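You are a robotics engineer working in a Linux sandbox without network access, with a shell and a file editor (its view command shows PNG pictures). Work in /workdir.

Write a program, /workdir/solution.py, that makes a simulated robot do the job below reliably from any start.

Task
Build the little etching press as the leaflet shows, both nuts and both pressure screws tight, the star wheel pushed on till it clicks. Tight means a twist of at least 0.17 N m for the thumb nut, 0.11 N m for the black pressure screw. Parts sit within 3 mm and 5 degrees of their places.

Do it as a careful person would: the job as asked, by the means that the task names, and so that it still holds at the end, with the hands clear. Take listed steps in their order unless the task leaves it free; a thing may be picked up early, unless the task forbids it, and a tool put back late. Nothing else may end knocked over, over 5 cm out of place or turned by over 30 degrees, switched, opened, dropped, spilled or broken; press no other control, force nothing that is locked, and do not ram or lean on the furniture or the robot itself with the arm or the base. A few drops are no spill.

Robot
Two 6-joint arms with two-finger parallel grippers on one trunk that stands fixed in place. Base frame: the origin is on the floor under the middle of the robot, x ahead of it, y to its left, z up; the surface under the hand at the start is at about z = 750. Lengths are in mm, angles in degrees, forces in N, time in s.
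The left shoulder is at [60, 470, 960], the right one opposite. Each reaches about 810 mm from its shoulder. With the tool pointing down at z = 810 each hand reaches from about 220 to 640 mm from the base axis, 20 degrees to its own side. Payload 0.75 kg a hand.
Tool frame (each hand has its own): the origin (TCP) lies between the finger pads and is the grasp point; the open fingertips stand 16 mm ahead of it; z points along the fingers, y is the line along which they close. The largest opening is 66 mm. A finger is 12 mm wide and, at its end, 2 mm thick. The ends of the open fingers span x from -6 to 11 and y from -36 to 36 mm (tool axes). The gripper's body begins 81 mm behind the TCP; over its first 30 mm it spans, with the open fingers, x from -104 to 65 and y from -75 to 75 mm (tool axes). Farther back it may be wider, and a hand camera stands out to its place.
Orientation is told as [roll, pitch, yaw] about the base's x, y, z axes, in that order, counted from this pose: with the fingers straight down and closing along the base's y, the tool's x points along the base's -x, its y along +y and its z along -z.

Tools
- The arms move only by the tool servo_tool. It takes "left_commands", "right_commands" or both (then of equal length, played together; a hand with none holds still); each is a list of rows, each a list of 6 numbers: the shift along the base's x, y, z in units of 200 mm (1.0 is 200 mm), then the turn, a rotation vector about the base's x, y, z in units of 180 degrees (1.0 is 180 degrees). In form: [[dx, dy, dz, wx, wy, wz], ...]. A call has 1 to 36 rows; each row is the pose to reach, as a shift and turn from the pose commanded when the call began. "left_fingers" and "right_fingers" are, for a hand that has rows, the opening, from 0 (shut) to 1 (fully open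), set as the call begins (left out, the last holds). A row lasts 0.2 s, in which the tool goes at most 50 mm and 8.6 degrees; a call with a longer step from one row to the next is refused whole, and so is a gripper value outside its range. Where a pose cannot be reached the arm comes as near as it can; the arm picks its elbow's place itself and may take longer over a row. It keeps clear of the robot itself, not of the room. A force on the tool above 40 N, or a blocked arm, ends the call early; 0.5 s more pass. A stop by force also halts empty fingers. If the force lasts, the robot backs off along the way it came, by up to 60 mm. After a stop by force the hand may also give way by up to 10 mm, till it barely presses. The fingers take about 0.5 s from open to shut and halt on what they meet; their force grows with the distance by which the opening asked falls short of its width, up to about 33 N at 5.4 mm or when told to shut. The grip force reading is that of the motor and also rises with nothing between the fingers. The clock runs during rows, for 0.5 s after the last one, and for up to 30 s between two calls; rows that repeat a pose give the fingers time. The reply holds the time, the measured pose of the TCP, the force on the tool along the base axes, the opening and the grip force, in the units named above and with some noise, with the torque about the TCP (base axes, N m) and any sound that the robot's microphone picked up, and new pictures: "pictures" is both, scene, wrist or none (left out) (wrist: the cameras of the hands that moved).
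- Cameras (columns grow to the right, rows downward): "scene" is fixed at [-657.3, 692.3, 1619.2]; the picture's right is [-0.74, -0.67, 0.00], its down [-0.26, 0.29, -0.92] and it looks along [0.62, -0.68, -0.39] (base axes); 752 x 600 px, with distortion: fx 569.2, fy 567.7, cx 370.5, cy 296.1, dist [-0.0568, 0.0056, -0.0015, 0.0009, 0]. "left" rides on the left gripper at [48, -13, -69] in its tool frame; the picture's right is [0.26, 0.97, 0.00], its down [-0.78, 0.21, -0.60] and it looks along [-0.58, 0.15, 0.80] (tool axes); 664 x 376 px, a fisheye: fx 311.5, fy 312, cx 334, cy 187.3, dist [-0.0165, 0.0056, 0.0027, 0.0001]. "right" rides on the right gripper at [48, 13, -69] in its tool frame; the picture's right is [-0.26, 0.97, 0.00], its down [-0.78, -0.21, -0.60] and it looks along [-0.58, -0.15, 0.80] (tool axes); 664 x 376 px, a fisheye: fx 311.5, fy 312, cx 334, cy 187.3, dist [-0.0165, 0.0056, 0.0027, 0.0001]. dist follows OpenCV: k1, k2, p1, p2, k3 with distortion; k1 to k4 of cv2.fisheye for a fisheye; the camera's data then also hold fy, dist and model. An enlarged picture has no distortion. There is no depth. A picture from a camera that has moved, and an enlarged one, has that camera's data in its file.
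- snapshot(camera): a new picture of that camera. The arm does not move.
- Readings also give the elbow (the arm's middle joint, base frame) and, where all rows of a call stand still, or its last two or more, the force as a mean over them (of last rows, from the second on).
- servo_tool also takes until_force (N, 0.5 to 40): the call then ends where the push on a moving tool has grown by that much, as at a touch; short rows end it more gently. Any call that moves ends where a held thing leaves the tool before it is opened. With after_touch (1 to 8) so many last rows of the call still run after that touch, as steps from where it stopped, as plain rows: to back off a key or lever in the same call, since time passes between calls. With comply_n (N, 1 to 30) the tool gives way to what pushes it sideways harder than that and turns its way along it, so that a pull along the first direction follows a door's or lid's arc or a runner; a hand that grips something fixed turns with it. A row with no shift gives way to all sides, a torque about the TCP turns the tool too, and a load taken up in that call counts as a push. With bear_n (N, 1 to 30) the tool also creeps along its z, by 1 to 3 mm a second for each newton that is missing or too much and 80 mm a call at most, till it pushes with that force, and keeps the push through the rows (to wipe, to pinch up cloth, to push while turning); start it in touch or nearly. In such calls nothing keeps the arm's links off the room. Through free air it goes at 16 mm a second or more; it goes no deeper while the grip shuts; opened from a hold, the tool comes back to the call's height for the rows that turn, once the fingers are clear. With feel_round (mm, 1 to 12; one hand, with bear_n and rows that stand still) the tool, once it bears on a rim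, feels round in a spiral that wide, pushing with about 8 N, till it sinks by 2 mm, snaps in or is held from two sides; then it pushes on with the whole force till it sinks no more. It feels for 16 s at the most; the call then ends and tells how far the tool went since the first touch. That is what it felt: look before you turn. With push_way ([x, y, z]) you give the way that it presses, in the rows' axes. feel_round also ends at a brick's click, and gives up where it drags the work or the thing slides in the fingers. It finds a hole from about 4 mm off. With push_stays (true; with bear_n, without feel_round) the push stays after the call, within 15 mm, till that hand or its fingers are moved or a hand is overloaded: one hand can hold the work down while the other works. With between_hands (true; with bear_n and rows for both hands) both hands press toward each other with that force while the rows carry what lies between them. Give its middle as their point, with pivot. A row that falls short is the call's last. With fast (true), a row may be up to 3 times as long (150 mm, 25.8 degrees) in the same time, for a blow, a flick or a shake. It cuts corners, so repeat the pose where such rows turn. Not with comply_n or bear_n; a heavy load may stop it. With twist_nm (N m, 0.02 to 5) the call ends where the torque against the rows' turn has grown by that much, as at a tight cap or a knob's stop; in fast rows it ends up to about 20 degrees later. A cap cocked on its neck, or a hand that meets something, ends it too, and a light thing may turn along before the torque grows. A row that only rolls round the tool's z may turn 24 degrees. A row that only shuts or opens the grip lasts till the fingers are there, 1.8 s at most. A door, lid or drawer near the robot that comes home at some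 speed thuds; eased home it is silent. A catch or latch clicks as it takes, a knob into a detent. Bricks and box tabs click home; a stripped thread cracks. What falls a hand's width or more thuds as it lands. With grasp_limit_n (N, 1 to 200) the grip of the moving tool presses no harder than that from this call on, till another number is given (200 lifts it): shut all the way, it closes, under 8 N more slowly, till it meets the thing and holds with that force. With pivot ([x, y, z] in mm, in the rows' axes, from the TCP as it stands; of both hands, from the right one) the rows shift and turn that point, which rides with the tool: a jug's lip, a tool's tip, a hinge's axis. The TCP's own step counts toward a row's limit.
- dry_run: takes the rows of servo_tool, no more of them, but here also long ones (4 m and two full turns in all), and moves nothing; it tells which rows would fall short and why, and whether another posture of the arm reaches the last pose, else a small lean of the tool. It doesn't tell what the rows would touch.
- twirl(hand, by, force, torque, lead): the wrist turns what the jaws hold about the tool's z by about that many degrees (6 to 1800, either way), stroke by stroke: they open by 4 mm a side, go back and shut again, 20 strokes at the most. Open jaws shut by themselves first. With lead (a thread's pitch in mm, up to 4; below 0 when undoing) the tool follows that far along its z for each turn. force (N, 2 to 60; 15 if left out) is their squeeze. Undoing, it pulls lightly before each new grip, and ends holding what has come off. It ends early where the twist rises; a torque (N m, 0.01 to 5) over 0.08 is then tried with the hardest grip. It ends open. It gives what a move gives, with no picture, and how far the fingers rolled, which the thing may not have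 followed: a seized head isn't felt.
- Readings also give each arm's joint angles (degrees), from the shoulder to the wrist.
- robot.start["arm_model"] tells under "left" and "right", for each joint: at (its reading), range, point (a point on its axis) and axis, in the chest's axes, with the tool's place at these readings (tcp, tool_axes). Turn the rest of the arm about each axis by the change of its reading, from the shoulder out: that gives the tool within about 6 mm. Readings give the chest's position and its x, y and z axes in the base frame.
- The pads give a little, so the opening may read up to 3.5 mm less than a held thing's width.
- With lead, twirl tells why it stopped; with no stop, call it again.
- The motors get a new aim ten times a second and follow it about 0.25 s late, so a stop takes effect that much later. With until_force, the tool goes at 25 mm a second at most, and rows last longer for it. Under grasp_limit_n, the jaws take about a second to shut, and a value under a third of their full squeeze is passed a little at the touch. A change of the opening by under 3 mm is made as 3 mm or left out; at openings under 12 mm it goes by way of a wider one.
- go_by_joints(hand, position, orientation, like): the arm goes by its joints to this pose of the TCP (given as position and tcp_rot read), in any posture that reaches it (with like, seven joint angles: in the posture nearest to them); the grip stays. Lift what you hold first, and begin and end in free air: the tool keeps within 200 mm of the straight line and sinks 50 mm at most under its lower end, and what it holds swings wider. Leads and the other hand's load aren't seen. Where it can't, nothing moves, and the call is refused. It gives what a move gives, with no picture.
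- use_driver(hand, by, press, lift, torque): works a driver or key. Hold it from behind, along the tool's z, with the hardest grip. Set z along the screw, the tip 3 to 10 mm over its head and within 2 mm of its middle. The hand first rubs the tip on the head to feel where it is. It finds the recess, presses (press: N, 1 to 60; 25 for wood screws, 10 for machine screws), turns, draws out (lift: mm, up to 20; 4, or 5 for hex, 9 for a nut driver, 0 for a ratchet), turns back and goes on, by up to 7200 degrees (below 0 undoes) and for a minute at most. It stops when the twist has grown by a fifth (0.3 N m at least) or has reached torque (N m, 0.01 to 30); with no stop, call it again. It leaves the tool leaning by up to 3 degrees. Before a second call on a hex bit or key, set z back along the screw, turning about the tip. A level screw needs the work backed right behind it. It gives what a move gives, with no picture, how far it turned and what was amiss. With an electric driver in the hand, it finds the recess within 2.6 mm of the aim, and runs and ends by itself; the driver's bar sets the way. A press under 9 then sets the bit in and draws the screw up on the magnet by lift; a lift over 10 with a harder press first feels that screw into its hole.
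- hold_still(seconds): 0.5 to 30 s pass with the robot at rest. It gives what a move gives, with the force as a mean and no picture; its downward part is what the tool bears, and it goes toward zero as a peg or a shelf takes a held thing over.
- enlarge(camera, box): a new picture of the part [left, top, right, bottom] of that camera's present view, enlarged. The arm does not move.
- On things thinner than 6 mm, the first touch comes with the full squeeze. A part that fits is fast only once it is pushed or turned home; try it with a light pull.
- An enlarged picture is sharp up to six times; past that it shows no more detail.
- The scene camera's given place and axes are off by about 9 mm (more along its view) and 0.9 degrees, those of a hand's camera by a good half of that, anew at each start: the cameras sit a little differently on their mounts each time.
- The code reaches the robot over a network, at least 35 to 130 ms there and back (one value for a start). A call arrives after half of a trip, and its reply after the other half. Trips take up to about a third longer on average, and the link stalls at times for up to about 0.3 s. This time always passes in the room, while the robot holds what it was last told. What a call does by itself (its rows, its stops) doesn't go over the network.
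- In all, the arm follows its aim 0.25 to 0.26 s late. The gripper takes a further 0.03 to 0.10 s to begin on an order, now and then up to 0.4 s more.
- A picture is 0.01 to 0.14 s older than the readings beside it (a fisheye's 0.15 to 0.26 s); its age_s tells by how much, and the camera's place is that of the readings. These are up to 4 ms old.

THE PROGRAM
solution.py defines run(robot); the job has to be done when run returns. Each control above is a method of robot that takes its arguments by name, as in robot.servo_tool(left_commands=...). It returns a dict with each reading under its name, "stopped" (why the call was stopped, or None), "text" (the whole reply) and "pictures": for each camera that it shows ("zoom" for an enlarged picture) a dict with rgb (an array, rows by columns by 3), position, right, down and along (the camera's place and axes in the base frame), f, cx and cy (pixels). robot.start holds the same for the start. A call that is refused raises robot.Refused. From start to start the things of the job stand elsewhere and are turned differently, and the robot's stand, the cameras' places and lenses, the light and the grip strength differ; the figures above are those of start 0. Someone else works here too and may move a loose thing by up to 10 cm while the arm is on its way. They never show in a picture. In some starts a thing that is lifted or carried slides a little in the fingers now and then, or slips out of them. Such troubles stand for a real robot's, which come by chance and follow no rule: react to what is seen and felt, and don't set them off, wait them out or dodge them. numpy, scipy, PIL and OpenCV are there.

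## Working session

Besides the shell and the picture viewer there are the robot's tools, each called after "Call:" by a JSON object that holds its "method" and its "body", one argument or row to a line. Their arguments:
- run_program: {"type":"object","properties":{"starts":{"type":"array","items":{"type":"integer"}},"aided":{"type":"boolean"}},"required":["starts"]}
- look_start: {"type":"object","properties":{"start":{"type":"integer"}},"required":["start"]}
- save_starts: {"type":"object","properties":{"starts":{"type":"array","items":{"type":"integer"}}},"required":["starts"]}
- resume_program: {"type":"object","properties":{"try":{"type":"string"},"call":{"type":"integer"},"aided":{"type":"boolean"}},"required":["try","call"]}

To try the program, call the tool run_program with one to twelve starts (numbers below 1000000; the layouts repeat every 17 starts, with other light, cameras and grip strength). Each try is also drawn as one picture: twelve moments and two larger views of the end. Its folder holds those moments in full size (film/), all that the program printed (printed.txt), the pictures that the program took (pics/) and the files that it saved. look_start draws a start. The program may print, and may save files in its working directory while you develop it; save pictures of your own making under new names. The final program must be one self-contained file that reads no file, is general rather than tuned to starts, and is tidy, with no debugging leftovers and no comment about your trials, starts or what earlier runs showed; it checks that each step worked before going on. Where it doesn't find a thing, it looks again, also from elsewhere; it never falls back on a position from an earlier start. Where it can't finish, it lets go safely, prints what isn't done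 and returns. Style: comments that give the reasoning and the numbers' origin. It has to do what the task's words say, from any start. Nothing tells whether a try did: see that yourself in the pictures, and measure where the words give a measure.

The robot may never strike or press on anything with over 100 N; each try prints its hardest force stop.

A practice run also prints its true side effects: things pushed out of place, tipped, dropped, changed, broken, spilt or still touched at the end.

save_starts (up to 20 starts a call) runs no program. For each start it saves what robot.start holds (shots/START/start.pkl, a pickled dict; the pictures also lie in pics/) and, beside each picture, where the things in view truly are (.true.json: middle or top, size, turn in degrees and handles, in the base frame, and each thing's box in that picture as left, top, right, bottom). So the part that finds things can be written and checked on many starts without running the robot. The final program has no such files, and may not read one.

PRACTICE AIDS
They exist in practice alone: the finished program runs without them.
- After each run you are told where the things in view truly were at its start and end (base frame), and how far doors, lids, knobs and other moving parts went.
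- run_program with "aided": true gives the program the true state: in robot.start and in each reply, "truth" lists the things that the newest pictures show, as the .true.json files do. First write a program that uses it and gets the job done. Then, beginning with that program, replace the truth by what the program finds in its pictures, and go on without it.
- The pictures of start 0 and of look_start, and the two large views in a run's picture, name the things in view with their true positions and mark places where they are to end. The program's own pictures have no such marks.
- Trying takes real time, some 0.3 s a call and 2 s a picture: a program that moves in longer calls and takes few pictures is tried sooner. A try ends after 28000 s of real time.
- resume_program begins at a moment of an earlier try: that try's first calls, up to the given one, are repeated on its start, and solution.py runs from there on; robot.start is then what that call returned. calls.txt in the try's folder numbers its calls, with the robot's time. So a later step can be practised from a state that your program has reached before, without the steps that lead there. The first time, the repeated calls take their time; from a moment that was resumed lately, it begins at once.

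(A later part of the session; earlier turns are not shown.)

```bash
cd /workdir; cat src/30_models.py; cat dev/devaid.py dev/x_re.py dev/n1.py; ls runs/065_start243 runs/065_start239
```

```text
# ---------------------------------------------------------------------------------------------
# The press and the hand. All sizes were measured by fitting these models to close-up pictures.
# The world's axes are those of the press frame: the origin lies in the middle of its
# underside, x runs along the rollers away from the nameplate, y along the bed, z up.
# ---------------------------------------------------------------------------------------------
CHEEK, NOTCH, STUD = 39, 72, 21     # x of the cheeks' middles; y of the guides' notches, of the studs


def plate(a, b, h, top, bottom, z=0):
    """The pieces of a plate of half sizes a and b and height h, with bevels at its top and bottom."""
    rings = [[(x * (a - c), y * (b - c), z + up) for x, y in ((-1, -1), (1, -1), (1, 1), (-1, 1))]
             for c, up in ((bottom, 0), (0, bottom), (0, h - top), (top, h))]
    return [loft(p, q) for p, q in zip(rings, rings[1:]) if p != q]


def frame_shape(more=(), pitch=2.5):
    half_cheek = [[(10.4, 8), (29, 8), (29, 105), (12.4, 105), (10.4, 103)],        # post
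                  [(29, 8), (67.7, 8), (67.7, 38.3), (66, 40), (29, 40)],           # rail
                  [(67.7, 8), (76.3, 8), (76.3, 31), (67.7, 31)],                   # under the notch
                  [(76.3, 8), (92, 8), (86, 40), (78, 40), (76.3, 38.3)]]           # end
    prisms, studs = [box(-55, 55, -95, 95, 0, 8), *more], []
    for x in (-CHEEK, CHEEK):
        prisms += [box(x - 6, x + 6, -10.4, 10.4, 8, 12)]
        prisms += [prism(np.array(o) * [side, 1], 0, x - 6, x + 6) for o in half_cheek for side in (-1, 1)]
        studs += lathe([(105, 3), (125, 3), (126, 2)], pose((x, -STUD * np.sign(x), 0)))
    label = [(-45.1, 32, 17.3), (-45.1, 64, 17.3), (-45.1, 64, 29.4), (-45.1, 32, 29.4)]
    return Shape(prisms, studs, lines=list(zip(label, np.roll(label, 1, 0))), pitch=pitch)


FRAME, CAPPED = frame_shape(), frame_shape(plate(48.1, 29, 8, 1, 0, 105), 1.5)     # the latter has its crosshead on

BOARD = (-220, 112, -410, 412)      # the kit is laid out on this board: x from, x to, y from, y to
BOARD_TOP, TABLE_TOP = -5., -15.    # the frame has 5 mm feet, and the board is 10 mm thick
SLAB = Shape([box(*BOARD, TABLE_TOP, BOARD_TOP - 1)], pitch=900)
LEAFLET = Shape([prism([(143, -15), (400, -15), (400, 330), (225, 330)], 1, -215, 215)], pitch=200)
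REACH = 680     # the hands stay this near to the frame's middle: a wall stands 725 mm to its side


def walls(y):
    return Shape([box(-600, 500, *sorted((side * y, side * 900)), 0, 2000) for side in (-1, 1)], pitch=900)


# The robot's own platform in the base frame, with the 15 mm by which its controller keeps off it.
PLATFORM = Shape([box(-200, 180, -700, 700, 700, 845)], pitch=900)


def ground(P):
    """The level under these points: the board, or the table round it."""
    x, y = P[..., 0], P[..., 1]
    return np.where((x > BOARD[0]) & (x < BOARD[1]) & (y > BOARD[2]) & (y < BOARD[3]), BOARD_TOP, TABLE_TOP)


def near_edge(P, within):
    """Whether the board's edge passes that near to the point."""
    return np.ptp(ground(P + within * np.array(grid([-1, 1], [-1, 1], [0])))) > 0


# A finger's cross sections (z, x from, x to, y from, y to), y counted from half the opening.
FINGER = [(16, -2.5, 8, 0, 1.5), (-20, -15.5, 15, 3.5, 17.6), (-42, -27, 26, 5.5, 27), (-68, -22, 22, 7, 27)]
FINGERTIP = np.array([2.5, 0, 16])


def finger_pieces(opening):
    pieces = []
    for side in (1, -1):
        rings = [[(x, side * (opening / 2 + y), z) for x, y in ((x0, y0), (x1, y0), (x1, y1), (x0, y1))]
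                 for z, x0, x1, y0, y1 in FINGER]
        pieces += [loft(a, b) for a, b in zip(rings, rings[1:])]
    return pieces


def skin(pieces, pitch):
    """Points over the sides of lofted pieces."""
    points = []
    for V, _ in pieces:
        n = len(V) // 2
        for ring in np.linspace(V[:n], V[n:], int(length(V[n:] - V[:n]).max() / pitch) + 2):
            points += [between(a, b, pitch)[1:] for a, b in zip(ring, np.roll(ring, 1, 0))]
    return np.vstack(points)


TIP_SKIN, ROOT_SKIN = skin(finger_pieces(0)[:1], 4.5), skin(finger_pieces(0)[1:3], 10)
# The rest of the hand as boxes in the tool's axes, within the bounds that the robot's description gives.
RAIL, HOUSING, WRIST = (-22, 22, -75, 75, -95, -67), (-104, -24, -23, 23, -130, -81), (-35, 35, -35, 35, -230, -95)
HAND = Shape(finger_pieces(30) + [box(*b) for b in (RAIL, HOUSING, WRIST, (25, 70, -35, 35, -105, -50))], pitch=100)


def hand_skin(*cameras):
    """Points over the rest of the hand: the fingers' rail, the housing beside it, the camera's cube
    round each of its possible places, and the wrist."""
    boxes = [RAIL, HOUSING, np.c_[np.min(cameras, 0) - (15, 15, 20), np.max(cameras, 0) + (15, 15, 10)].ravel()]
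    fronts = [grid(np.arange(x0 + 11, x1, 13), np.arange(y0 + 11, y1, 13), [z1]) for x0, x1, y0, y1, _, z1 in boxes]
    return np.vstack([skin([box(*b) for b in boxes], 13), *fronts, skin([box(*WRIST)], 24)])


def both_fingers(points, opening):
    points = points + opening / 2 * Y
    return np.vstack([points, points * [1, -1, 1]])


def pinches(points, closing, leans, depth):
    """Tool poses in a part's axes. The fingers close along that axis and their tips pass the point by
    depth; at lean 0 they point along -z. The camera may be on either side."""
    grips = []
    for point in points:
        for lean in leans:
            for y in (closing, -closing):
                R = turn(closing, lean) @ pose(R=np.c_[np.cross(y, -Z), y, -Z])
                grips.append(pose(point) @ R @ pose(depth * Z - FINGERTIP))
    return np.array(grips)


class Kind:
    """A kind of part.

    rests: for each way it can lie, the turn from its own axes and the yaw after which that repeats;
    alike: turns that leave it as it is; holds: (width, tool poses) for each way to take it, surest first;
    colour, tinted: points within the solid that show in that colour; squeeze: the grip's limit in N;
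    stand: the height and shape of what the kit holds it on; sure: the least score of a true fit;
    weight: in N, from its volume in steel, where that matters to the soft joints."""

    def __init__(self, name, count, shape, colour, tinted, rests, alike, holds=(), squeeze=200, stand=(0, None),
                 sure=.5, weight=0.):
        self.name, self.count, self.shape = name, count, shape
        self.squeeze, self.sure, self.weight = squeeze, sure, weight
        self.colour, self.tinted, (self.raised, self.stand) = colour, np.array(tinted, float), stand
        self.alike, self.round = np.array(alike), len(alike) > 4
        self.rests = [(pose(-at(R, shape.middle) * [1, 1, 0] - at(R, shape.corners)[:, 2].min() * Z) @ R, period)
                      for R, period in rests]
        if holds:
            self.grips = np.vstack([grips for _, grips in holds])
            self.widths, self.risks = np.vstack([[(w, 1.5 * k)] * len(grips) for k, (w, grips) in enumerate(holds)]).T
            free = [not shape.holds(P, 8).any() for P in at(self.grips, hand_skin((48, 0, -69)))]
            self.grips, self.widths, self.risks = self.grips[free], self.widths[free], self.risks[free]

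    def lying(self, pitch, steady=False):
        """Its poses on a level at the origin, at yaws this far apart; steady ones rest squarely."""
        return np.vstack([turn(Z, np.arange(0, period, pitch)) @ T for T, period in self.rests
                          if not steady or abs(T[2, :3]).max() > .999])


def block_shape(flat, peak):
    """A bearing block: a core with a V seat, 20 x 12.8, between two flanges that straddle a cheek.
    Its flat end and the peaks of its V are at these heights."""
    up = np.sign(peak - flat)
    end, floor = peak - 1.7 * up, peak - 5.7 * up
    flange = [(6.4, flat + up), (7.4, flat), (9.4, flat), (9.4, end - up), (8.4, end), (7.4, end), (6.4, end - up)]
    half = [(4.3, flat), (10, flat), (10, peak), (4.3, floor)]
    return Shape([prism(np.array(flange) * [side, 1], 1, -14, 14) for side in (-1, 1)]
                 + [prism(np.array(half) * [side, 1], 0, -6.35, 6.35) for side in (-1, 1)]
                 + [box(-6.35, 6.35, -4.3, 4.3, *sorted((flat, floor)))], pitch=.8)


def roller_shape(half, shaft=None):
    """A roller along z from the profile of its half; the long shaft points to -z."""
    other = [(-z, r) for z, r in half[::-1]]
    if shaft:
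        other[:2] = [(z - shaft + half[-1][0], r) for z, r in other[:2]]
    return Shape(cones=lathe(other + half), pitch=1.5)


def cradle(r):
    return 7, Shape([box(r / 2, r + 7, -r - 2, r + 2, z - 4, z + 4) for z in (-20, 20)], pitch=20)


def plinth(a, b):
    return 9, Shape([box(4 - a, a - 4, 4 - b, b - 4, -9, 0)], pitch=20)


BALL = np.array([43.3, 0, 9])       # the middle of one of the star wheel's four


def star_shape():
    cones, balls = lathe([(0, 10.5), (34.6, 10.5), (36, 9.1)]), []
    for R in turn(Z, np.arange(0, 360, 90)):
        cones += lathe([(10.5, 2.5), (37, 2.5)], pose(9 * Z) @ R @ turn(Y, 90))
        balls.append((at(R, BALL), 6.4))
    return Shape(cones=cones, balls=balls, pitch=1.2)


SPINS, HALF_TURN = turn(Z, np.arange(0, 360, 15)), [SAME, turn(Z, 180)]
ON_SIDE, ON_END, UPSIDE_DOWN = turn(Y, 90), turn(X, 90), turn(X, 180)
ALL_ROUND, FROM_ABOVE, ACROSS = np.arange(-180, 180, 7.5), np.arange(-67.5, 68, 7.5), np.arange(45, 136, 7.5)
ON_FLANGE = np.arange(-56, -39, 2)      # a block taken by one flange lets the hand lean toward a far slot
ROLLER = [(26.5, 15), (28, 13.5), (28, 5), (34, 5), (34, 10), (44, 10), (44, 5), (45.2, 5), (46, 4.2)]
AXIS = grid([0], [0], [-24, -12, 0, 12, 24])
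BLOCK_RESTS = [(SAME, 180), (UPSIDE_DOWN, 180), (ON_SIDE, 360), (ON_END, 360)]
BOTH_WAYS = np.vstack([SPINS, UPSIDE_DOWN @ SPINS])

SHORT = Kind('short bearing block', 2, block_shape(0, 11.7), 'brass', grid([-8, 0, 8], [-8, 0, 8], [4]),
             BLOCK_RESTS, HALF_TURN,
             [(18.8, pinches([(0, 0, 6)], X, ALL_ROUND, 2)), (28, pinches([(0, 0, 6)], Y, ALL_ROUND[::2], 4)),
              (28, pinches([(-8.3, 0, 5.2)], Y, ON_FLANGE, 0))])
TALL = Kind('tall bearing block', 2, block_shape(25.7, 0), 'red', grid([-7, 7], [-8, 8], [8, 15, 22]),
            BLOCK_RESTS, HALF_TURN,
            [(18.8, pinches([(0, 0, 18)], X, ALL_ROUND, 2)), (28, pinches([(0, 0, 15)], Y, ALL_ROUND[::2], 6)),
             (28, pinches([(-8.3, 0, 17)], Y, ON_FLANGE, 0))])
LOWER = Kind('lower roller', 1, roller_shape(ROLLER), 'pale', AXIS, [(ON_SIDE, 180)], BOTH_WAYS,
             [(30, pinches([(0, 0, 0)], Y, ACROSS, 6))], stand=cradle(15), weight=3.6)
UPPER = Kind('long-shafted roller', 1, roller_shape(ROLLER, 67), 'pale', AXIS, [(ON_SIDE, 360)], SPINS,
             [(30, pinches([(0, 0, 0)], Y, ACROSS, 6))], stand=cradle(15), weight=3.8)
GUIDE = Kind('guide roller', 2, roller_shape([(30.1, 8), (31.6, 6.5), (31.6, 4), (44.5, 4), (45, 3.5)]),
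             'pale', AXIS, [(ON_SIDE, 180)], BOTH_WAYS, [(16, pinches([(0, 0, 0)], Y, ACROSS, 4))], stand=cradle(8),
             weight=.7)
BED = Kind('bed', 1, Shape(plate(29, 100, 8, .5, .5), pitch=2), 'pale', grid([-20, 20], [-80, -40, 0, 40, 80], [7]),
           [(SAME, 180)], HALF_TURN, [(58, pinches([(0, 0, 4.5)], X, FROM_ABOVE, 1.5))], stand=plinth(29, 100),
           sure=.65, weight=3.)
FELT = Kind('felt', 1, Shape(plate(27, 55.2, 5, .5, .5), pitch=2), 'pale', grid([-20, 20], [-45, -20, 0, 20, 45], [4]),
            [(SAME, 180)], HALF_TURN, [(54, pinches([(0, 43, 2.5)], X, FROM_ABOVE, 1.5))], squeeze=14,
            stand=plinth(27, 55), sure=.65)
CROSSHEAD = Kind('crosshead', 1,
                 Shape(plate(48.1, 29, 8, 1, 0),
                       rings=[((s * CHEEK, y, 8), r) for s in (-1, 1) for y, r in ((-s * STUD, 3.5), (0, 4.25))]),
                 'green', grid([-25, 0, 25], [-20, 0, 20], [7]), [(SAME, 180)], HALF_TURN,
                 [(58, pinches([(0, 0, 4.5)], Y, FROM_ABOVE, 1.5)),
                  (58, pinches(grid([-20, 20], [0], [4.5]), Y, FROM_ABOVE, 1))],
                 stand=plinth(48, 29), weight=1.2)
NUT = Kind('thumb nut', 2,
           Shape(cones=lathe([(0, 7.5), (4, 7.5), (4, 12.32), (14, 12.32)]),
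                 rings=[((0, 0, 0), 3.5), ((0, 0, 14), 3.5)], pitch=.8, rough=.2),
           'brass', circle(10 * Z, 8, 8)[0], [(SAME, 1), (UPSIDE_DOWN, 1), (ON_SIDE, 360)], SPINS,
           [(25, pinches([(0, 0, 9.5)], Y, ALL_ROUND[8:-7], 3)), (25, pinches([(0, 0, 6)], Y, FROM_ABOVE + 180, 1.5))],
           sure=.45)
SCREW = Kind('pressure screw', 2,
             Shape(cones=lathe([(0, 2.5), (1.4, 3.9), (10.9, 3.9), (10.9, 6), (13.9, 6), (13.9, 4), (35.9, 4),
                                (35.9, 13.75), (47, 13.75), (49, 11.8)]), pitch=.8, rough=.2),
             'black', [*circle(42 * Z, 8, 4)[0], *grid([0], [0], [6, 12, 20, 28])],
             [(ON_SIDE, 360), (UPSIDE_DOWN, 1), (turn(Y, 74), 360)], SPINS,
             [(27.5, pinches([(0, 0, 42.5)], Y, ALL_ROUND, 3))], sure=.52)
# After a fall the star wheel may lie on two balls and its hub's tip, or stand on two and lean on something.
STAR = Kind('star wheel', 1, star_shape(), 'red', circle(BALL[2] * Z, BALL[0], 4)[0],
            [(SAME, 90), (turn(Y, 139.5) @ turn(Z, 45), 360), (ON_SIDE @ turn(Z, 45), 360)], SPINS,
            [(21, pinches([(0, 0, 26)], Y, FROM_ABOVE, 5))])
NUT.rim, SCREW.rim = 10.5, 43       # the height at which the fingers turn them
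BUSH = Kind('wooden bush', 2, Shape(cones=lathe([(0, 13), (16, 13)]), rings=[((0, 0, 16), 4.5)], pitch=.8),
            'wood', circle(14 * Z, 9, 8)[0], [(SAME, 1)], SPINS)
KINDS = [UPPER, LOWER, GUIDE, BED, FELT, CROSSHEAD, STAR, SCREW, TALL, NUT, SHORT, BUSH]
import os,pickle,numpy as np,cv2
from truth import FR
N=[0];LAST={}
def start(): return int(os.getcwd().split('start')[-1].split('_')[0])
class Proxy:
    def __init__(s,r): s.r=r;s.start=r.start;s.Refused=r.Refused;s.n=0
    def __getattr__(s,k):
        f=getattr(s.r,k)
        def g(**a):
            s.n+=1;o=f(**a)
            if o.get('pictures'): LAST['truth']=o.get('truth')
            return o
        return g
def truth(arm,kind,T):
    t=LAST.get('truth')
    if not t: return ''
    if isinstance(t,dict): t=t.get('things',t)
    m=T[:3,:3]@kind.shape.middle+T[:3,3];o=np.array([*FR[start()%17],765])
    c=[(np.linalg.norm(np.array(x['centre'])-o-m),i) for i,x in enumerate(t) if kind.name in x['name'] and 'centre' in x]
    if not c: return 'TRUE none'
    x=t[min(c)[1]];return 'TRUE %s yaw %s tilt %s'%((np.array(x['centre'])-o).astype(int),x.get('yaw'),x.get('tilt'))
def shname(G,s):
    return next((k.name for k in G['KINDS'] if k.shape is s),None) or next((n for n in ('FRAME','CAPPED','SLAB') if G[n] is s),None)
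def keep(G,p,shape,T,tag,blockers=(),T0=None):
    d={k:v for k,v in vars(p).items() if k not in('rgb','kept','fingers')}
    pickle.dump((N[0]+1,tag,shname(G,shape),T0,T,[(shname(G,s),t) for s,t in blockers],d,cv2.imencode('.jpg',p.rgb,[1,97])[1],None if p.fingers is None else cv2.imencode('.png',p.fingers.astype('uint8'))[1]),open('fits.pkl','ab'))
    k=460/p.rgb.shape[0];I=cv2.resize(p.rgb,None,fx=k,fy=k,interpolation=cv2.INTER_AREA)
    for u in G['seen_edges'](shape,T,p,blockers)[1]: cv2.circle(I,tuple(np.round(((u+.5)*k-.5)*8).astype(int)),5,(0,255,255),-1,cv2.LINE_AA,3)
    N[0]+=1;cv2.imwrite('k%03d_%s.jpg'%(N[0],tag),I[:,:,::-1]);G['note']('     pic',N[0])
def save(b,name):
    G_KINDS=lambda: b.missing.__func__.__globals__['KINDS']
    r=b.arms[0].robot
    st=dict(n=r.n,frame=b.frame,arms=[{k:v for k,v in vars(a).items() if k not in('robot','reply','lens','held')} for a in b.arms],
        parts=[(p.kind.name,{k:v for k,v in vars(p).items() if k not in('kind','fit','letdowns')},p.fit.score) for p in b.parts],
        fixtures=b.fixtures[2:] and [(next((k.name for k in G_KINDS() if k.stand is s),'PLATFORM'),T) for s,T in b.fixtures[2:]],start={k:v for k,v in r.start.items()},held=[b.parts.index(a.held) if a.held else None for a in b.arms])
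    pickle.dump(st,open(name+'.pkl','wb'));return r.n
def load(G,robot,f):
    st=pickle.load(open(f,'rb'));r=Proxy(robot);now=r.start;r.start=st['start'];b=G['Bench'](r);r.n=st['n'];b.frame=st.get('frame',b.frame)
    class F: count=300
    for n,v,s in st['parts']:
        p=G['Part']([k for k in G['KINDS'] if k.name==n][0],None,F());p.fit.score=s;vars(p).update(v);b.parts.append(p)
    for a,v,h in zip(b.arms,st['arms'],st['held']):
        vars(a).update(v);a.reply=now;a.held=None if h is None else b.parts[h]
    b.fixtures+=[(next((k.stand for k in G['KINDS'] if k.name==s[0]),G['PLATFORM']),s[1]) for s in st.get('stands',[])+st.get('fixtures',[]) if isinstance(s,tuple)]
    return b
def memory():
    import resource
    return resource.getrusage(resource.RUSAGE_SELF).ru_maxrss//1024
def run(robot):
    import sys;sys.path.insert(0,'/workdir/dev');import devaid
    b=devaid.load(globals(),robot,'/workdir/runs/055_start157/s18.pkl')
    def st(tag):
        r=robot.snapshot(camera='scene');T=r.get('truth') or []
        T=T.get('things',T) if isinstance(T,dict) else T
        note('WATCH',tag,[(x['name'][:9],x['centre'],x.get('turn')) for x in T if any(k in x['name'] for k in ('star','long','crossh','bed','felt','tall'))])
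    G=globals();real=G['shift']
    def sh(bench,part,by):
        note('SHIFT',part.kind.name,*by)
        real(bench,part,by);st('shifted')
    G['shift']=sh
    st('begin')
    for name,action,*details in STEPS[18:]:
        action(b,*details);st(name)
    clear_off(b)
import pickle,sys,numpy as np
sys.path.insert(0,'/workdir/dev')
import lib,devaid
from lib import *
np.set_printoptions(precision=1,suppress=True,linewidth=200)
class R:
    Refused=Exception
def load(f):
    r=R();r.start=pickle.load(open(f,'rb'))['start']
    return devaid.load(vars(lib),r,f)
if __name__=='__main__':
    b=load('/workdir/runs/042_start0/s0.pkl');arm=b.arms[1]
    part=[p for p in b.parts if p.kind is SHORT][1]
    arm.q=np.array([ 67.79,60.69,64.35,-60.9,30.1,81.19]);goal=np.array([ 23.53,67.11,30.09,41.89,69.13,-80.29])
    part.T=pose((-165.43,173.44,21.2))@turn(Z,30-90)@pose(-SHORT.shape.middle);part.grip=inv(arm.tool())@part.T;arm.held=part;arm.opening=18.8
    site=b.site(part)
    print([ (c,w[-1]) for c,w in ways_up(arm,site,arm.q)]);print([ (c,w[-1]) for c,w in ways_up(arm,site,goal)])
    q=arm.q
    line = np.vstack([q, arm.joints(pose(np.outer(np.arange(10, 131, 10), Z)) @ arm.tool(q))]);print(line)
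    print(site.leeway(arm,line,False,-np.inf),site.leeway(arm,line,True,-np.inf))
    u=ways_up(arm,site,arm.q);d=ways_up(arm,site,goal)
    for i,a in u[-3:]:
        for j,c in d[-3:]:
            print(i,j,site.leeway(arm,between(a[-1],c[-1],1.2),True,-np.inf).min())
runs/065_start239:
calls.txt
film
film.png
fits.pkl
k001_locate.jpg
k002_locate.jpg
k003_inspect.jpg
k004_inspect.jpg
k005_inspect.jpg
k006_locate.jpg
k007_locate.jpg
k008_locate.jpg
k009_inspect.jpg
k010_inspect.jpg
k011_track.jpg
k012_inspect.jpg
k013_track.jpg
k014_locate.jpg
k015_locate.jpg
k016_locate.jpg
k017_inspect.jpg
k018_inspect.jpg
k019_track.jpg
k020_inspect.jpg
k021_track.jpg
k022_locate.jpg
k023_locate.jpg
k024_locate.jpg
k025_inspect.jpg
k026_inspect.jpg
k027_track.jpg
k028_inspect.jpg
k029_track.jpg
k030_locate.jpg
notes.txt
pics
printed.txt
s0.pkl
s1.pkl
s2.pkl
s3.pkl
s4.pkl
solution.py

runs/065_start243:
calls.txt
film
film.png
fits.pkl
k001_locate.jpg
k002_locate.jpg
k003_inspect.jpg
k004_inspect.jpg
k005_inspect.jpg
k006_locate.jpg
k007_locate.jpg
k008_locate.jpg
k009_inspect.jpg
k010_inspect.jpg
k011_inspect.jpg
k012_locate.jpg
k013_locate.jpg
k014_locate.jpg
k015_inspect.jpg
k016_inspect.jpg
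k017_track.jpg
k018_inspect.jpg
k019_track.jpg
k020_locate.jpg
k021_locate.jpg
k022_locate.jpg
k023_locate.jpg
k024_locate.jpg
k025_locate.jpg
k026_inspect.jpg
k027_inspect.jpg
k028_track.jpg
k029_inspect.jpg
k030_track.jpg
k031_locate.jpg
k032_locate.jpg
k033_locate.jpg
notes.txt
pics
printed.txt
s0.pkl
s1.pkl
s2.pkl
solution.py
```

```bash
cd /workdir; grep -n "" runs/065_start243/notes.txt | sed -n '1,400p' | grep -v "identify\|adopt\|pic " | awk -F: '$1>40' | cut -c1-220 | sed -n '1,150p'
```

```text
110:135| SAVED 0 185 [('long-shafted roller', [-70, -200, 16], 0.76), ('lower roller', [-70, 201, 15], 0.75), ('guide roller', [-75, 289, 10], 0.79), ('guide roller', [-75, 354, 10], 0.77), ('bed', [55, 276, 5], 0.86), (
111:139| plan pressure screw [  70.83 -422.59    8.11] take [ inf 0.06] finish [0. 0.] direct [ inf 1.56] best [ inf 1.56]
112:139| take right pressure screw lean 5.42 t 308.8
113:140|   locate pressure screw [0.69, 0.69, 0.69, 0.7, 0.7] 0.61 429 moved [-1.11  0.59 -0.45  0.56  1.12 -0.01] at [  70.37 -422.84    8.79] 
115:140|   near 20 [-2.1  -1.65 -3.    0.37 -0.68 -0.28]
116:141|   locate pressure screw [0.71, 0.71, 0.71, 0.71, 0.71] 0.63 424 moved [-0.25  0.    0.13  0.15 -0.    0.  ] at [  70.53 -422.79    9.02] 
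118:141|   near 7 [ 0.66  0.02 -1.07 -0.19  0.19 -0.  ]
119:141|   at [ 1.36  1.09  1.73 -0.3   0.47 -0.14]
120:141|   at [ 0.6   0.91  2.19 -0.2   0.11  0.3 ]
121:141|   at [ 1.06 -0.33  1.2  -0.01  0.21  0.28]
122:141|   shut 26.4 27.5 32.8 [ 0.99 -1.52  0.87  0.29  0.13  0.28]
123:141|   lifted 26.0 [0.65 0.79 3.42]
124:141|   inspect pressure screw 3 0.71 340 slid [-1.12 -0.91 -0.34  0.   -0.7  -0.22] w 26.4 at [  71.68 -424.69   31.97] 
126:141| put [1.5] False [-167.75 -151.22    8.75] lean 0.82
127:142|   inspect pressure screw 3 0.74 339 slid [ 0.07 -0.02 -0.13 -0.   -0.11  0.08] w 26.4 at [-181.98 -129.73   35.96] 
129:142|     in 21.0 [ 0.31 -0.55  0.39] [ 0.3  -0.04 -0.2 ] [0.6 0.6 1.9]
130:142|     in 18.0 [0.63 0.47 0.24] [-0.28 -0.23  0.3 ] [-3.8 -4.6  0.7]
131:142|     in 15.5 [0.39 0.22 0.4 ] [ 0.16  0.   -0.2 ] [-0.1  1.2  2.1]
132:142|     in 5.0 [ 0.11 -0.2  -0.08] [ 0.08 -0.04 -0.09] [1.  1.  2.2]
133:142|     in 0.3 [ 0.25 -0.28  0.94] [ 0.12 -0.13  0.02] [0.5 0.1 4.1]
134:142|   inspect pressure screw 3 0.66 339 slid [-0.02 -0.02  0.03 -0.    0.02  0.05] w 26.4 at [-180.19 -132.04    9.64] 
136:143|   locate pressure screw [0.2, 0.24, 0.22, 0.69, 0.69] 0.65 426 moved [ 0.44  6.06 -1.62 -0.56  1.15 -0.  ] at [-184.67 -134.57    9.48] 
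138:143| SAVED securing the screws 1 210 t 215.5 360.1 MB 231
139:146| plan short bearing block [-184.54  340.58    1.88] take [ 0. inf] finish [18.09 17.12] direct [inf inf] best [27.43   inf]
140:149| plan short bearing block [-213.51  140.92   -4.89] take [inf inf] finish [18.09 17.12] direct [inf inf] best [inf inf]
141:149| take left short bearing block lean 0.36 t 215.5
142:150|   locate short bearing block [0.88, 0.88, 0.88, 0.88, 0.88] 0.8 608 moved [-0.1   0.71 -0.46  0.37  1.33 -0.05] at [-184.64  341.25    1.42] 
144:150|   near 20 [-1.07  1.87  2.51 -0.41 -0.14 -0.01]
145:150|   locate short bearing block [0.89, 0.89, 0.89, 0.89, 0.89] 0.78 622 moved [ 0.32  0.19  0.21  0.13 -0.54 -0.01] at [-184.41  341.48    1.62] 
147:150|   near 7 [ 0.24  0.88  0.2  -0.29 -0.01  0.3 ]
148:150|   at [-0.36  0.73  1.11 -0.16 -0.17  0.14]
149:150|   shut 17.4 18.8 33.6 [-0.38  0.86  1.22 -0.17 -0.27  0.04]
150:150|   lifted 26.0 [1.46 0.3  0.21]
151:150|   inspect short bearing block 3 0.82 423 slid [-0.94 -0.62  0.12  0.54 -0.18 -0.44] w 17.4 at [-186.24  340.94   27.45] 
153:151| put [inf, 27.4] False [-120.  110.   -5.] lean 0.55
154:151|   inspect short bearing block 3 0.89 442 slid [-0.4  -0.09  1.97 -0.45  1.27 -0.32] w 17.4 at [-121.62  107.46   26.07] 
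156:151|     in 21.0 [0.61 0.57 0.84] [ 0.01 -0.04 -0.15] [-5.7  6.9  0.7]
157:151|     in 18.0 [ 1.3   0.45 -1.08] [ 0.02 -0.25 -0.12] [-0.6  1.9  0.4]
158:151|     in 15.5 [ 0.9  -0.05  1.02] [ 0.03 -0.25 -0.12] [ 0.7 -1.   2.5]
159:151|     in 5.0 [-1.29 -0.05 -0.41] [0.17 0.33 0.08] [-2.7  2.7  2.1]
160:151|     in 0.3 [-0.06 -0.32  1.2 ] [-0.03  0.02  0.01] [ 1.1 -1.   2.1]
161:151|   inspect short bearing block 3 0.88 446 slid [ 0.03 -0.01 -0.01 -0.01 -0.04 -0.  ] w 17.4 at [-120.3   108.69    2.45] 
163:152|   locate short bearing block [0.88, 0.88, 0.88, 0.88, 0.88] 0.74 634 moved [-0.19 -1.22  0.33  0.34  0.34  0.06] at [-120.15  108.74    1.18] 
165:154| plan short bearing block [-120.15  108.74    1.18] take [ 0. inf] finish [18.09 17.12] direct [22.42   inf] best [22.42   inf]
166:154| take left short bearing block lean 45.66 t 405.4
167:155|   locate short bearing block [0.84, 0.84, 0.84, 0.84, 0.84] 0.72 528 moved [ 0.11 -0.49  0.85 -0.44 -0.34 -0.05] at [-120.08  108.29    2.02] 
169:155|   near 20 [ 0.21 -1.66 -0.24  0.09 -0.13  0.08]
170:155|   locate short bearing block [0.82, 0.82, 0.82, 0.82, 0.82] 0.68 550 moved [ 0.03  0.12 -0.39  0.05  0.11  0.03] at [-120.04  108.4     1.63] 
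172:155|   near 7 [ 0.2  -0.15 -0.35 -0.05  0.01  0.09]
173:155|   at [-0.34  1.01 -0.65 -0.05 -0.08  0.08]
174:155|   shut 26.7 28.0 32.9 [-0.29  0.88 -0.43  0.02  0.02  0.01]
175:155|   lifted 26.0 [-0.63 -0.79  2.1 ]
176:155|   inspect short bearing block 3 0.85 495 slid [-0.71 -0.31  0.17  1.39  0.32 -1.65] w 26.7 at [-118.9   108.11   25.27] 
178:155| put [13.9, 26.6] True [ 39.   0. 101.] lean 45.87
179:156|   inspect short bearing block 3 0.84 495 slid [-0.04 -0.    0.01 -0.    0.05 -0.06] w 26.7 at [ 40.08   0.66 129.11] 
181:156|   track [0.79, 0.79] 424 [ 0.21  0.44 -0.23 -0.03 -0.06 -0.07] 
183:156|     in 13.0 [-1.13 -1.11  2.48] [-0.23  0.18 -0.06] [-0.9  2.   1.8]
184:156|     in 10.0 [-0.56 -0.15 -0.96] [ 0.2  -0.15 -0.34] [ 2.9 -4.3  2.1]
185:156|     in 7.5 [-0.28  0.74  0.27] [-0.03 -0.1   0.27] [-8.   9.5  0.6]
186:156|     in 0.3 [ 0.33 -0.84  1.93] [-0.24 -0.02 -0.02] [-7.1  7.1  3.5]
187:156|   inspect short bearing block 3 0.83 495 slid [-0.01 -0.   -0.    0.01  0.   -0.02] w 26.7 at [ 40.41  -1.93 109.74] 
189:156|   track [0.77, 0.77] 573 [ 0.23  0.62 -0.23 -0.01 -0.04 -0.1 ] 
191:157|   locate short bearing block [0.26, 0.26, 0.26, 0.27, 0.27] 0.08 425 moved [ 2.46 -0.2  -0.32 -0.5  -5.39 -0.12] at [41.14  0.39 17.5 ] 
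193:158|   locate short bearing block [0.23, 0.35, 0.35, 0.35, 0.35] 0.15 254 moved [  2.03  -0.26   0.17  -0.92 -12.36   0.03] at [40.    0.37 17.88] 
195:159|   locate short bearing block [0.21, 0.24, 0.23, 0.24, 0.24] 0.07 182 moved [-2.01 -0.34 -1.49  3.81  0.19  5.5 ] at [37.25 -0.18 16.34] 
197:159| TROUBLE the short bearing block is not where it was put
204:205| plan short bearing block [-213.51  140.92   -4.89] take [25.41 25.58] finish [17.59 17.26] direct [48.31 46.63] best [48.31 46.63]
205:205| take right short bearing block lean 46.35 t 833.1
206:208|   locate short bearing block [0.21, 0.22, 0.25, 0.89, 0.89] 0.81 427 moved [  1.96  -1.48   6.95  29.74 -10.39  -3.47] at [-212.46  143.02    2.26] 
208:208| TROUBLE the short bearing block lies otherwise than was planned for
219:267| plan short bearing block [-212.46  143.02    2.26] take [0.   3.17] finish [17.59 17.26] direct [21.87 23.43] best [21.87 23.43]
220:267| take left short bearing block lean 49.96 t 1318.0
221:267|   locate short bearing block [0.86, 0.86, 0.86, 0.86, 0.86] 0.73 392 moved [ 0.52 -0.49  0.1   0.11  0.03  0.26] at [-211.87  143.45    2.36] 
223:267|   near 20 [ 1.5  -0.66  0.17 -0.12  0.34 -0.15]
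224:268|   locate short bearing block [0.79, 0.79, 0.79, 0.79, 0.79] 0.68 337 moved [-0.05  0.   -0.16  0.05 -0.04 -0.03] at [-211.88  143.41    2.19] 
226:268|   near 7 [ 0.59 -0.3   0.15 -0.04  0.07 -0.24]
227:268|   at [ 0.18 -0.03 -0.4   0.06 -0.   -0.26]
228:268|   shut 26.7 28.0 32.6 [ 0.08  0.42 -0.26 -0.11  0.   -0.06]
229:268|   lifted 26.0 [-0.96  0.99 -0.68]
230:268|   inspect short bearing block 3 0.83 253 slid [ 0.17 -0.63  0.11  0.49 -0.02  0.66] w 26.7 at [-210.5   141.67   28.82] 
232:268| put [15.0] True [ 39.23   0.55 101.  ] lean 50.01
233:268|   inspect short bearing block 3 0.83 235 slid [-0.2  -0.2   0.06 -0.71  1.22 -0.65] w 26.7 at [ 40.55  -0.63 134.19] 
235:268|   track [0.71, 0.71] 232 [-0.18  0.42 -0.41 -0.04  0.04 -0.06] 
237:269|     in 13.0 [ 0.7   0.2  -1.15] [0.32 0.22 0.04] [  8.5 -12.6  -0.7]
238:269|     in 10.0 [ 0.97 -0.05  1.79] [0.21 0.02 0.1 ] [ 7.7 -9.6  1.3]
239:269|     in 7.5 [0.84 0.01 4.09] [-0.42 -0.49  0.04] [ 2.9 -3.1  0.8]
240:269|     in 0.3 [-0.51  0.42 -1.1 ] [-0.03 -0.1  -0.22] [ 1.8 -2.1  2.3]
241:269|   inspect short bearing block 3 0.84 237 slid [ 0.19 -0.04 -0.13 -0.03 -0.46 -0.07] w 26.7 at [ 38.51   0.95 105.81] 
243:269|   track [0.75, 0.75] 278 [ 0.11  0.23 -0.35 -0.06  0.02 -0.04] 
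245:269|   locate short bearing block [0.0, 0.0, 0.0, 0.0, 0.0] 0 0 moved [0. 0. 0. 0. 0. 0.] at [39.11  0.2  17.85] 
247:269| adrift True [-0.26 -1.1   1.23  0.6  -0.58 -1.01]
248:270|   locate short bearing block [0.35, 0.21, 0.21, 0.37, 0.37] 0.09 381 moved [-1.56  0.51 -3.19  4.5   7.52 -0.77] at [39.91  0.16 14.59] 
250:271|   locate short bearing block [0.61, 0.61, 0.61, 0.61, 0.61] 0.6 370 moved [ 0.72 -1.01  0.8  -0.11 -0.1  -1.37] at [38.4   1.2  18.65] 
252:271|   seated 1.46 1.37
253:271| SAVED far short block 2 935 t 1374.0 1274.4 MB 231
```

```bash
cd /workdir; cat src/40_arm.py
```

```text
# ---------------------------------------------------------------------------------------------
# One arm. Joint angles q: shoulder azimuth, upper arm from the upright, elbow bend, forearm roll,
# wrist bend, tool roll. Link lengths and ranges follow from robot.start["arm_model"].
# ---------------------------------------------------------------------------------------------
UPPER_ARM, FOREARM, TOOL = 305.94, 300., 199.7
OPEN = 66.
DOWN = turn(Y, 180)                 # the tool at roll, pitch and yaw 0
# Some degrees inside the joints' ranges, and off the straight wrist and the stretched elbow, where the
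# readings go astray.
LOWEST = np.array([-120, -45, 17, -160, 12, -168])
HIGHEST = np.array([120, 79, 152, 160, 120, 168])
# Friction holds each joint this far short of its aim, and it gives way this far per N m (measured
# by pressing on the board).
PLAY = np.array([.29, .6, .36, .1, .1, .2])
GIVE = np.array([.7, .23, .24, 1.05, .55, 0])
# How far the arm may differ from what the motors tell: its foot (6), each joint's zero (6) and the
# camera's mount (6). The foot's values also take up the first, rough sight of the frame.
ARM_DOUBT = np.array([40, 40, 20, 1, 1, 8, .01, 1.2, 1.2, 5, 4, 4, 5, 5, 12, .6, .6, .6])


def links(q):
    """The poses of the six links, counted from the shoulder."""
    T, poses = SAME, []
    for j, (axis, reach) in enumerate(((Z, 0), (Y, 0), (Y, UPPER_ARM), (Z, FOREARM), (Y, 0), (Z, 0))):
        T = T @ pose(reach * Z) @ turn(axis, q[..., j])
        poses.append(T)
    return poses


def forward(q):
    return links(q)[-1] @ pose(TOOL * Z)


def inverse(T):
    """Joint angles with the elbow up; where T is too far, the elbow comes out straight."""
    wrist = T[..., :3, 3] - TOOL * T[..., :3, 2]
    far = length(wrist)
    bend = np.arccos(np.clip((far ** 2 - UPPER_ARM ** 2 - FOREARM ** 2) / (2 * UPPER_ARM * FOREARM), -1, 1))
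    lean = np.arccos(wrist[..., 2] / far) - np.arctan2(FOREARM * np.sin(bend), UPPER_ARM + FOREARM * np.cos(bend))
    q = np.degrees([np.arctan2(wrist[..., 1], wrist[..., 0]), lean, bend])
    M = turn(Y, -q[1] - q[2]) @ turn(Z, -q[0]) @ T
    rest = [np.arctan2(M[..., 1, 2], M[..., 0, 2]), np.arccos(np.clip(M[..., 2, 2], -1, 1)),
            np.arctan2(M[..., 2, 1], -M[..., 2, 0])]
    return np.stack([*q, *np.degrees(rest)], -1)


def give(q, loads):
    """Degrees by which each joint gives way to loads: (link, mm along its z, force in the shoulder's axes)."""
    L, torque = links(q), np.zeros(np.shape(q))
    for j, axis in enumerate((2, 1, 1, 2, 1, 2)):
        for link, out, force in loads:
            if link >= j:
                lever = at(L[link], out * Z) - L[j][..., :3, 3]
                torque[..., j] += (np.cross(lever / 1000, force) * L[j][..., :3, axis]).sum(-1)
    return GIVE * torque


def sag(q):
    """How far the links' weights (N, fitted to the arm's droop) draw each joint."""
    return give(q, [(1, .7 * UPPER_ARM, -5.8 * Z), (2, .35 * FOREARM, -2.9 * Z), (3, -.15 * FOREARM, -2.9 * Z),
                    (5, 92, -4.9 * Z)])


def reachable(q, slack=0):
    return ((q > LOWEST - slack) & (q < HIGHEST + slack)).all(-1)


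def paced(postures, pace):
    """Rows along a chain of postures, at pace mm or 8 degrees a row, easing in and out."""
    dense = np.vstack([postures[0], *(between(a, b, 1.5)[1:] for a, b in zip(postures, postures[1:]))])
    d = as_step(inv(forward(dense[:-1])) @ forward(dense[1:]))
    time = np.r_[0, np.cumsum(np.maximum(length(d[:, :3]) / pace, length(d[:, 3:]) / 8) + 1e-9)]
    n = int(time[-1] + 2.2)
    speeds = np.minimum(1, np.minimum(np.arange(n) + 1, np.arange(n, 0, -1) - .5) / 2)
    ticks = np.cumsum(speeds) / speeds.sum() * time[-1]
    return np.stack([np.interp(ticks, time, column) for column in dense.T], 1)


class Trouble(Exception):
    """A step did not go as planned."""
    def __init__(self, text): super().__init__(text); 'torque' in text or note('TROUBLE', text)  # DEV


class Hopeless(Exception):
    """No further try would help."""


class Arm:
    """Turns true tool poses into commands and readings into true poses.

    The motors' readings are off by several degrees, but in a steady way: a fixed error of the arm's
    foot, of each joint's zero and of the camera's mount. These are solved from sights of the frame."""

    def __init__(self, robot, name):
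        self.robot, self.name, self.heard = robot, name, ''
        start = robot.start
        self.shoulder = pose(np.add(start['arm_model'][name]['point'][1], np.round(start['chest position'])))
        self.read(start)
        self.lens = Picture(start['pictures'][name])
        self.told_mount = inv(self.told) @ self.lens.told
        self.skin = hand_skin(self.told_mount[:3, 3])
        self.told_foot = pose((-500, 0, -760)) @ self.shoulder      # a guess until the frame is found
        self.sights = []
        self.errors, self.doubt = np.zeros(18), np.diag(ARM_DOUBT ** 2)
        self.aim, self.anchored = self.told, False      # the commanded pose, and whether it is sure
        self.bias, self.side = np.zeros(6), np.zeros(6)
        self.opening, self.held, self.load, self.cast = OPEN, None, 0., np.ones(3)

    def read(self, reply):
        self.reply = reply
        rot = Rotation.from_euler('xyz', reply[self.name + '_tcp_rot'], degrees=True).as_matrix()
        self.told = pose(reply[self.name + '_position'], rot) @ DOWN
        self.q = inverse(inv(self.shoulder) @ self.told)
        self.width = reply[self.name + '_grip_width']
        self.heard += str(reply.get('heard') or '')

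    def has_clicked(self):
        return 'snap' in self.heard or 'click' in self.heard

    def ask(self, control, **arguments):
        try:
            return getattr(self.robot, control)(**arguments)
        except self.robot.Refused as refusal:
            raise Trouble(f'the {self.name} arm refused: {refusal}')

    def call(self, control, **arguments):
        self.read(self.ask(control, **arguments))

    # ----- true poses
    def tool(self, q=None, errors=None):
        e = self.errors if errors is None else errors
        return self.told_foot @ step(e[..., :6]) @ forward((self.q if q is None else q) + e[..., 6:12])

    def mount(self, errors=None):
        return self.told_mount @ step((self.errors if errors is None else errors)[..., 12:])

    def camera(self, q=None, errors=None):
        return self.tool(q, errors) @ self.mount(errors)

    def joints(self, T):
        q = inverse(inv(self.told_foot @ step(self.errors[:6])) @ T)
        return np.where(q[..., 2:3] > 1, q - self.errors[6:12], 0)      # 0 is never reachable

    def camera_slopes(self, q):
        """How the frame's pose in the camera's axes changes with each error, for a stack of postures."""
        nudged = self.camera(q[:, None], self.errors + .01 * np.eye(18))
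        return np.swapaxes(as_step(nudged @ inv(self.camera(q))[:, None]), 1, 2) / .01

    def calibrate(self, picture, fit):
        """Takes one more sight of the frame into the estimate of the arm's errors."""
        floor = np.diag(np.square([.1, .1, .1, .03, .03, .03]))        # the readings' rounding
        self.sights.append((picture.q, inv(fit.T) @ picture.camera, np.linalg.inv(np.linalg.inv(fit.weight) + floor)))
        q, cameras, weights = map(np.array, zip(*self.sights))
        prior = np.diag(ARM_DOUBT ** -2.)
        for round_ in range(8):
            miss, J = as_step(cameras @ inv(self.camera(q))), self.camera_slopes(q)
            odd = np.einsum('ni,nij,nj->n', miss, weights, miss) * (round_ > 2)
            W = weights / (1 + odd / 30)[:, None, None]                # a false sight counts little
            self.doubt = np.linalg.inv(prior + np.einsum('nia,nij,njb->ab', J, W, J))
            self.errors = self.errors + self.doubt @ (np.einsum('nia,nij,nj->a', J, W, miss) - prior @ self.errors)

    # ----- pictures
    def picture(self, data, mask_fingers=True):
        picture = Picture(data)
        picture.q = inverse(inv(self.shoulder) @ picture.told @ inv(self.told_mount))
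        picture.camera, picture.cast = self.camera(picture.q), self.cast
        if mask_fingers:
            mask = np.zeros(picture.rgb.shape[:2], np.uint8)
            for piece in finger_pieces(self.width):
                P = at(inv(self.mount()), skin([piece], 8))
                uv = picture.project(P[P[:, 2] > 5])
                cv2.fillConvexPoly(mask, cv2.convexHull(np.clip(uv, -9000, 9000).astype(np.int32)), 1)
            rim = 2 * int(picture.f[0] / 110) + 1       # about 0.7 mm more at the fingertips
            picture.fingers = cv2.dilate(mask, np.ones((rim, rim))) > 0
        return picture

    def snapshot(self):
        return self.picture(self.ask('snapshot', camera=self.name)['pictures'][self.name])

    def zoom(self, middle, radius, mask_fingers=True):
        """An enlarged picture of the ball round that point."""
        P = at(inv(self.camera()), middle)
        half = np.clip(self.lens.f[0] * radius / length(P), 32, self.lens.size[1] / 2 - 1)
        uv = np.clip(self.lens.project(P), half, self.lens.size - half)
        reply = self.ask('enlarge', camera=self.name, box=[int(v) for v in (*(uv - half), *(uv + half))])
        return self.picture(reply['pictures']['zoom'], mask_fingers)

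    def look(self, shape, T):
        """The sharpest picture that holds all of the shape."""
        middle = at(T, shape.middle)
        if shape.radius + 8 > .5 * length(middle - self.camera()[:3, 3]):
            return self.snapshot()
        return self.zoom(middle, shape.radius + 14)

    # ----- moving
    def yielding(self, q, push):
        """Degrees by which the joints give way when the finger pads push with that force."""
        return give(q, [(5, TOOL + 10, push @ (self.told_foot @ step(self.errors[:6]))[:3, :3])])

    def holding_up(self, q):
        """The joints' aims that hold them at q, against their own weight and the load."""
        return q - sag(q) + self.yielding(q, self.load * Z)

    def anchor(self):
        """Rows count from the commanded pose, which no reply tells; this makes it known. Free air only."""
        T = self.shoulder @ forward(self.holding_up(self.q))
        rot = Rotation.from_matrix((T @ DOWN)[:3, :3]).as_euler('xyz', degrees=True)
        try:
            self.call('go_by_joints', hand=self.name, position=T[:3, 3].tolist(), orientation=rot.tolist())
        except Trouble:
            return
        self.aim, self.anchored = T, True
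        self.bias, self.side = np.zeros(6), np.zeros(6)

    def forget_aim(self):
        """At a stop the commanded pose becomes the measured one, and the arm then sags under it."""
        self.aim, self.anchored = self.shoulder @ forward(self.holding_up(self.q)), False
        self.bias, self.side = np.zeros(6), np.zeros(6)

    def adrift(self):
        """Whether the commanded pose is in doubt. The controller may also shift it without a word, as
        after a grip under load; the joints then rest farther from their aims than their play explains."""
        apart = abs(inverse(inv(self.shoulder) @ self.aim) - self.holding_up(self.q))
        return not self.anchored or (apart > PLAY + .8).any()

    def aims(self, path, push=None):
        """The commands that take the joints along the path: each leads its joint by the play. For a push
        (a force at the finger pads) it leads further by what the joint gives way under it: an aim
        simply set beyond the work would press mostly sideways, as the arm is far stiffer along its reach."""
        here, side, sides = self.q, self.side, []
        for q in path:
            moves = abs(q - here) > .04
            here, side = np.where(moves, q, here), np.where(moves, np.sign(q - here), side)
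            sides.append(side)
        lead = PLAY * np.array(sides)
        if push is not None:
            lead += self.yielding(path, push)
        return self.shoulder @ forward(self.holding_up(path) + self.bias + lead), side

    def rows(self, aims):
        turns = as_step(aims @ inv(self.aim))[:, 3:]
        for before, w in zip(turns, turns[1:]):     # past half a turn, count on instead of jumping back
            w -= 360 * unit(w) * (length(w - before) > 180)
        return np.c_[(aims[:, :3, 3] - self.aim[:3, 3]) / 200, turns / 180].round(6).tolist()

    def send(self, aims, **options):
        self.call('servo_tool', **{self.name + '_commands': self.rows(aims)}, **options)
        self.aim = aims[-1]
        if self.reply['stopped']:
            self.forget_aim()
            raise Trouble(f"the {self.name} arm was stopped: {self.reply['stopped']}")

    def follow(self, path, rest=3, learn=.5, push=None, **options):
        """Goes along a path of joint angles, one row each, and rests for some rows: the soft joints
        take a second to come to a stand. In free air, the share `learn` of what they then miss is
        added to their aims from there on."""
        aims, self.side = self.aims(np.array([*path] + [path[-1]] * rest), push)
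        rows = []
        for a, b in zip([self.aim, *aims], aims):       # taking up the play can make a row pass 50 mm or 8.6 degrees
            d = as_step(inv(a) @ b)
            n = int(max(length(d[:3]) / 49, length(d[3:]) / 8.5)) + 1
            rows += [a @ step(d * k / n) for k in range(1, n + 1)]
        while rows:                                     # a call takes 36 rows, and is kept under half a turn
            n = np.argmax(np.r_[length(np.array(self.rows(np.array(rows[:36])))[:, 3:]) > .9, True])
            self.send(np.array(rows[:n]), **options)
            rows = rows[n:]
        self.bias = self.bias + learn * np.clip(path[-1] - self.q, -1.5, 1.5)

    def trace(self, tools, rest=3, learn=.5, **options):
        """Goes through these tool poses, one row each."""
        path = self.joints(tools)
        if not reachable(path, 4).all() or abs(np.diff([self.q, *path], axis=0)).max() > 45:
            raise Trouble(f'the {self.name} arm cannot reach that far')
        self.follow(path, rest, learn, **options)

    def glide(self, T, pace=6., rest=3, learn=.5, **options):
        """A slow move in a straight line, at pace mm a row."""
        here = self.tool()
        d = as_step(inv(here) @ T)
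        n = int(max(length(d[:3]) / pace, length(d[3:]) / 4)) + 1
        self.trace(here @ step(np.outer(np.arange(1, n + 1) / n, d)), rest, learn, **options)

    def set_fingers(self, opening, **options):
        self.opening = opening
        self.send(self.aim[None], **{self.name + '_fingers': float(np.clip(opening / OPEN, 0, 1))}, **options)
```

```bash
cd /workdir; cat dev/mont.py; python dev/mont.py runs/065_start243 16 22 4 2>&1 || python dev/mont.py 065_start243 16 22 4; ls runs/065_start243/pics | sed -n '1,400p' | awk 'NR%2==0' | tr '\n' ' ' | cut -c1-3000
```

```text
import sys,glob,os
from PIL import Image,ImageDraw
d,lo,hi=sys.argv[1],int(sys.argv[2]),int(sys.argv[3]);n=int(sys.argv[4]) if len(sys.argv)>4 else 5
F=sorted((int(os.path.basename(f).split('_')[0]),f) for f in glob.glob(f'/workdir/runs/{d}/pics/*.png'))
F=[(k,f) for k,f in F if lo<=k<=hi and ('zoom' not in f or len(sys.argv)>5)]
w=1600//n;h=w*376//664
M=Image.new('RGB',(w*n,h*((len(F)+n-1)//n)))
for i,(k,f) in enumerate(F):
    im=Image.open(f).convert('RGB');im.thumbnail((w,h));ImageDraw.Draw(im).text((2,2),str(k),fill='yellow');M.paste(im,(i%n*w,i//n*h))
M.save('/tmp/m.png');print(len(F))
Traceback (most recent call last):
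AttributeError: '_idat' object has no attribute 'fileno'

During handling of the above exception, another exception occurred:

Traceback (most recent call last):
  File "/workdir/dev/mont.py", line 10, in <module>
    M.save('/tmp/m.png');print(len(F))
    ~~~~~~^^^^^^^^^^^^^^
ValueError: cannot write empty image
000_left.png 000_right.png 000_scene.png 008_right.png 013_zoom.png 017_zoom.png 022_zoom.png 026_zoom.png 031_zoom.png 035_zoom.png 039_zoom.png 044_zoom.png 052_left.png 056_zoom.png 060_zoom.png 065_zoom.png 069_zoom.png 073_zoom.png 078_zoom.png 083_zoom.png 086_zoom.png 092_left.png 093_zoom.png 094_zoom.png 096_zoom.png 097_zoom.png 098_zoom.png 099_zoom.png 1001_right.png 1006_left.png 100_zoom.png 1010_left.png 1013_left.png 1018_right.png 1021_right.png 1024_right.png 1027_right.png 1030_right.png 1033_right.png 1036_right.png 1039_right.png 1042_right.png 1045_right.png 1048_right.png 104_left.png 1051_right.png 1054_right.png 1057_right.png 105_zoom.png 1060_right.png 1065_left.png 1068_left.png 106_zoom.png 1072_left.png 1075_left.png 1078_left.png 107_zoom.png 1081_left.png 1085_left.png 1088_left.png 1091_left.png 1094_left.png 1097_left.png 1100_left.png 1105_right.png 1111_left.png 1114_left.png 1117_left.png 111_left.png 1123_right.png 1127_right.png 112_zoom.png 1130_right.png 1133_right.png 1136_right.png 1139_right.png 113_zoom.png 1142_right.png 1145_right.png 1148_right.png 114_zoom.png 1151_right.png 1154_right.png 1157_right.png 1160_right.png 1163_right.png 1167_right.png 116_zoom.png 1172_left.png 1175_left.png 1178_left.png 1181_left.png 1184_left.png 1187_left.png 1190_left.png 1193_left.png 1198_left.png 119_left.png 1201_left.png 1204_left.png 1207_left.png 120_zoom.png 1212_right.png 1217_left.png 1220_left.png 1223_left.png 1228_right.png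 122_zoom.png 1231_right.png 1234_right.png 1237_right.png 1240_right.png 1243_right.png 1246_right.png 1249_right.png 1252_right.png 1255_right.png 1258_right.png 125_left.png 1262_right.png 1265_right.png 1268_right.png 126_zoom.png 1271_right.png 1276_left.png 127_zoom.png 1280_left.png 1283_left.png 1286_left.png 1289_left.png 128_zoom.png 1292_left.png 1295_left.png 1298_left.png 1301_left.png 1304_left.png 1308_left.png 130_zoom.png 1311_left.png 133_left.png 134_zoom.png 136_zoom.png 137_zoom.png 138_zoom.png 139_zoom.png 140_zoom.png 146_right.png 147_zoom.png 148_zoom.png 149_zoom.png 151_zoom.png 152_zoom.png 153_zoom.png 154_zoom.png 157_right.png 158_zoom.png 160_zoom.png 161_zoom.png 162_zoom.png 163_zoom.png 164_zoom.png 167_right.png 168_zoom.png 170_zoom.png 171_zoom.png 172_zoom.png 173_zoom.png 174_zoom.png 177_right.png 178_zoom.png 179_zoom.png 181_zoom.png 182_zoom.png 183_zoom.png 184_zoom.png 185_zoom.png 186_zoom.png 189_right.png 190_zoom.png 191_zoom.png 193_zoom.png 194_zoom.png 197_right.png 198_zoom.png 199_zoom.png 200_zoom.png 201_zoom.png 205_right.png 206_zoom.png 207_zoom.png 208_zoom.png 209_zoom.png 210_zoom.png 211_zoom.png 214_right.png 215_zoom.png 217_zoom.png 218_zoom.png 219_zoom.png 223_zoom.png Traceback (most recent call last):
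    fh = fp.fileno()
         ^^^^^^^^^
AttributeError: '_idat' object has no attribute 'fileno'

During handling of the above exception, another exception occurred:

Traceback (most recent call last):
  File "/workdir/dev/mont.py", line 10, in <module>
    M.save('/tmp/m.png');print(len(F))
    ~~~~~~^^^^^^^^^^^^^^
ValueError: cannot write empty image
```

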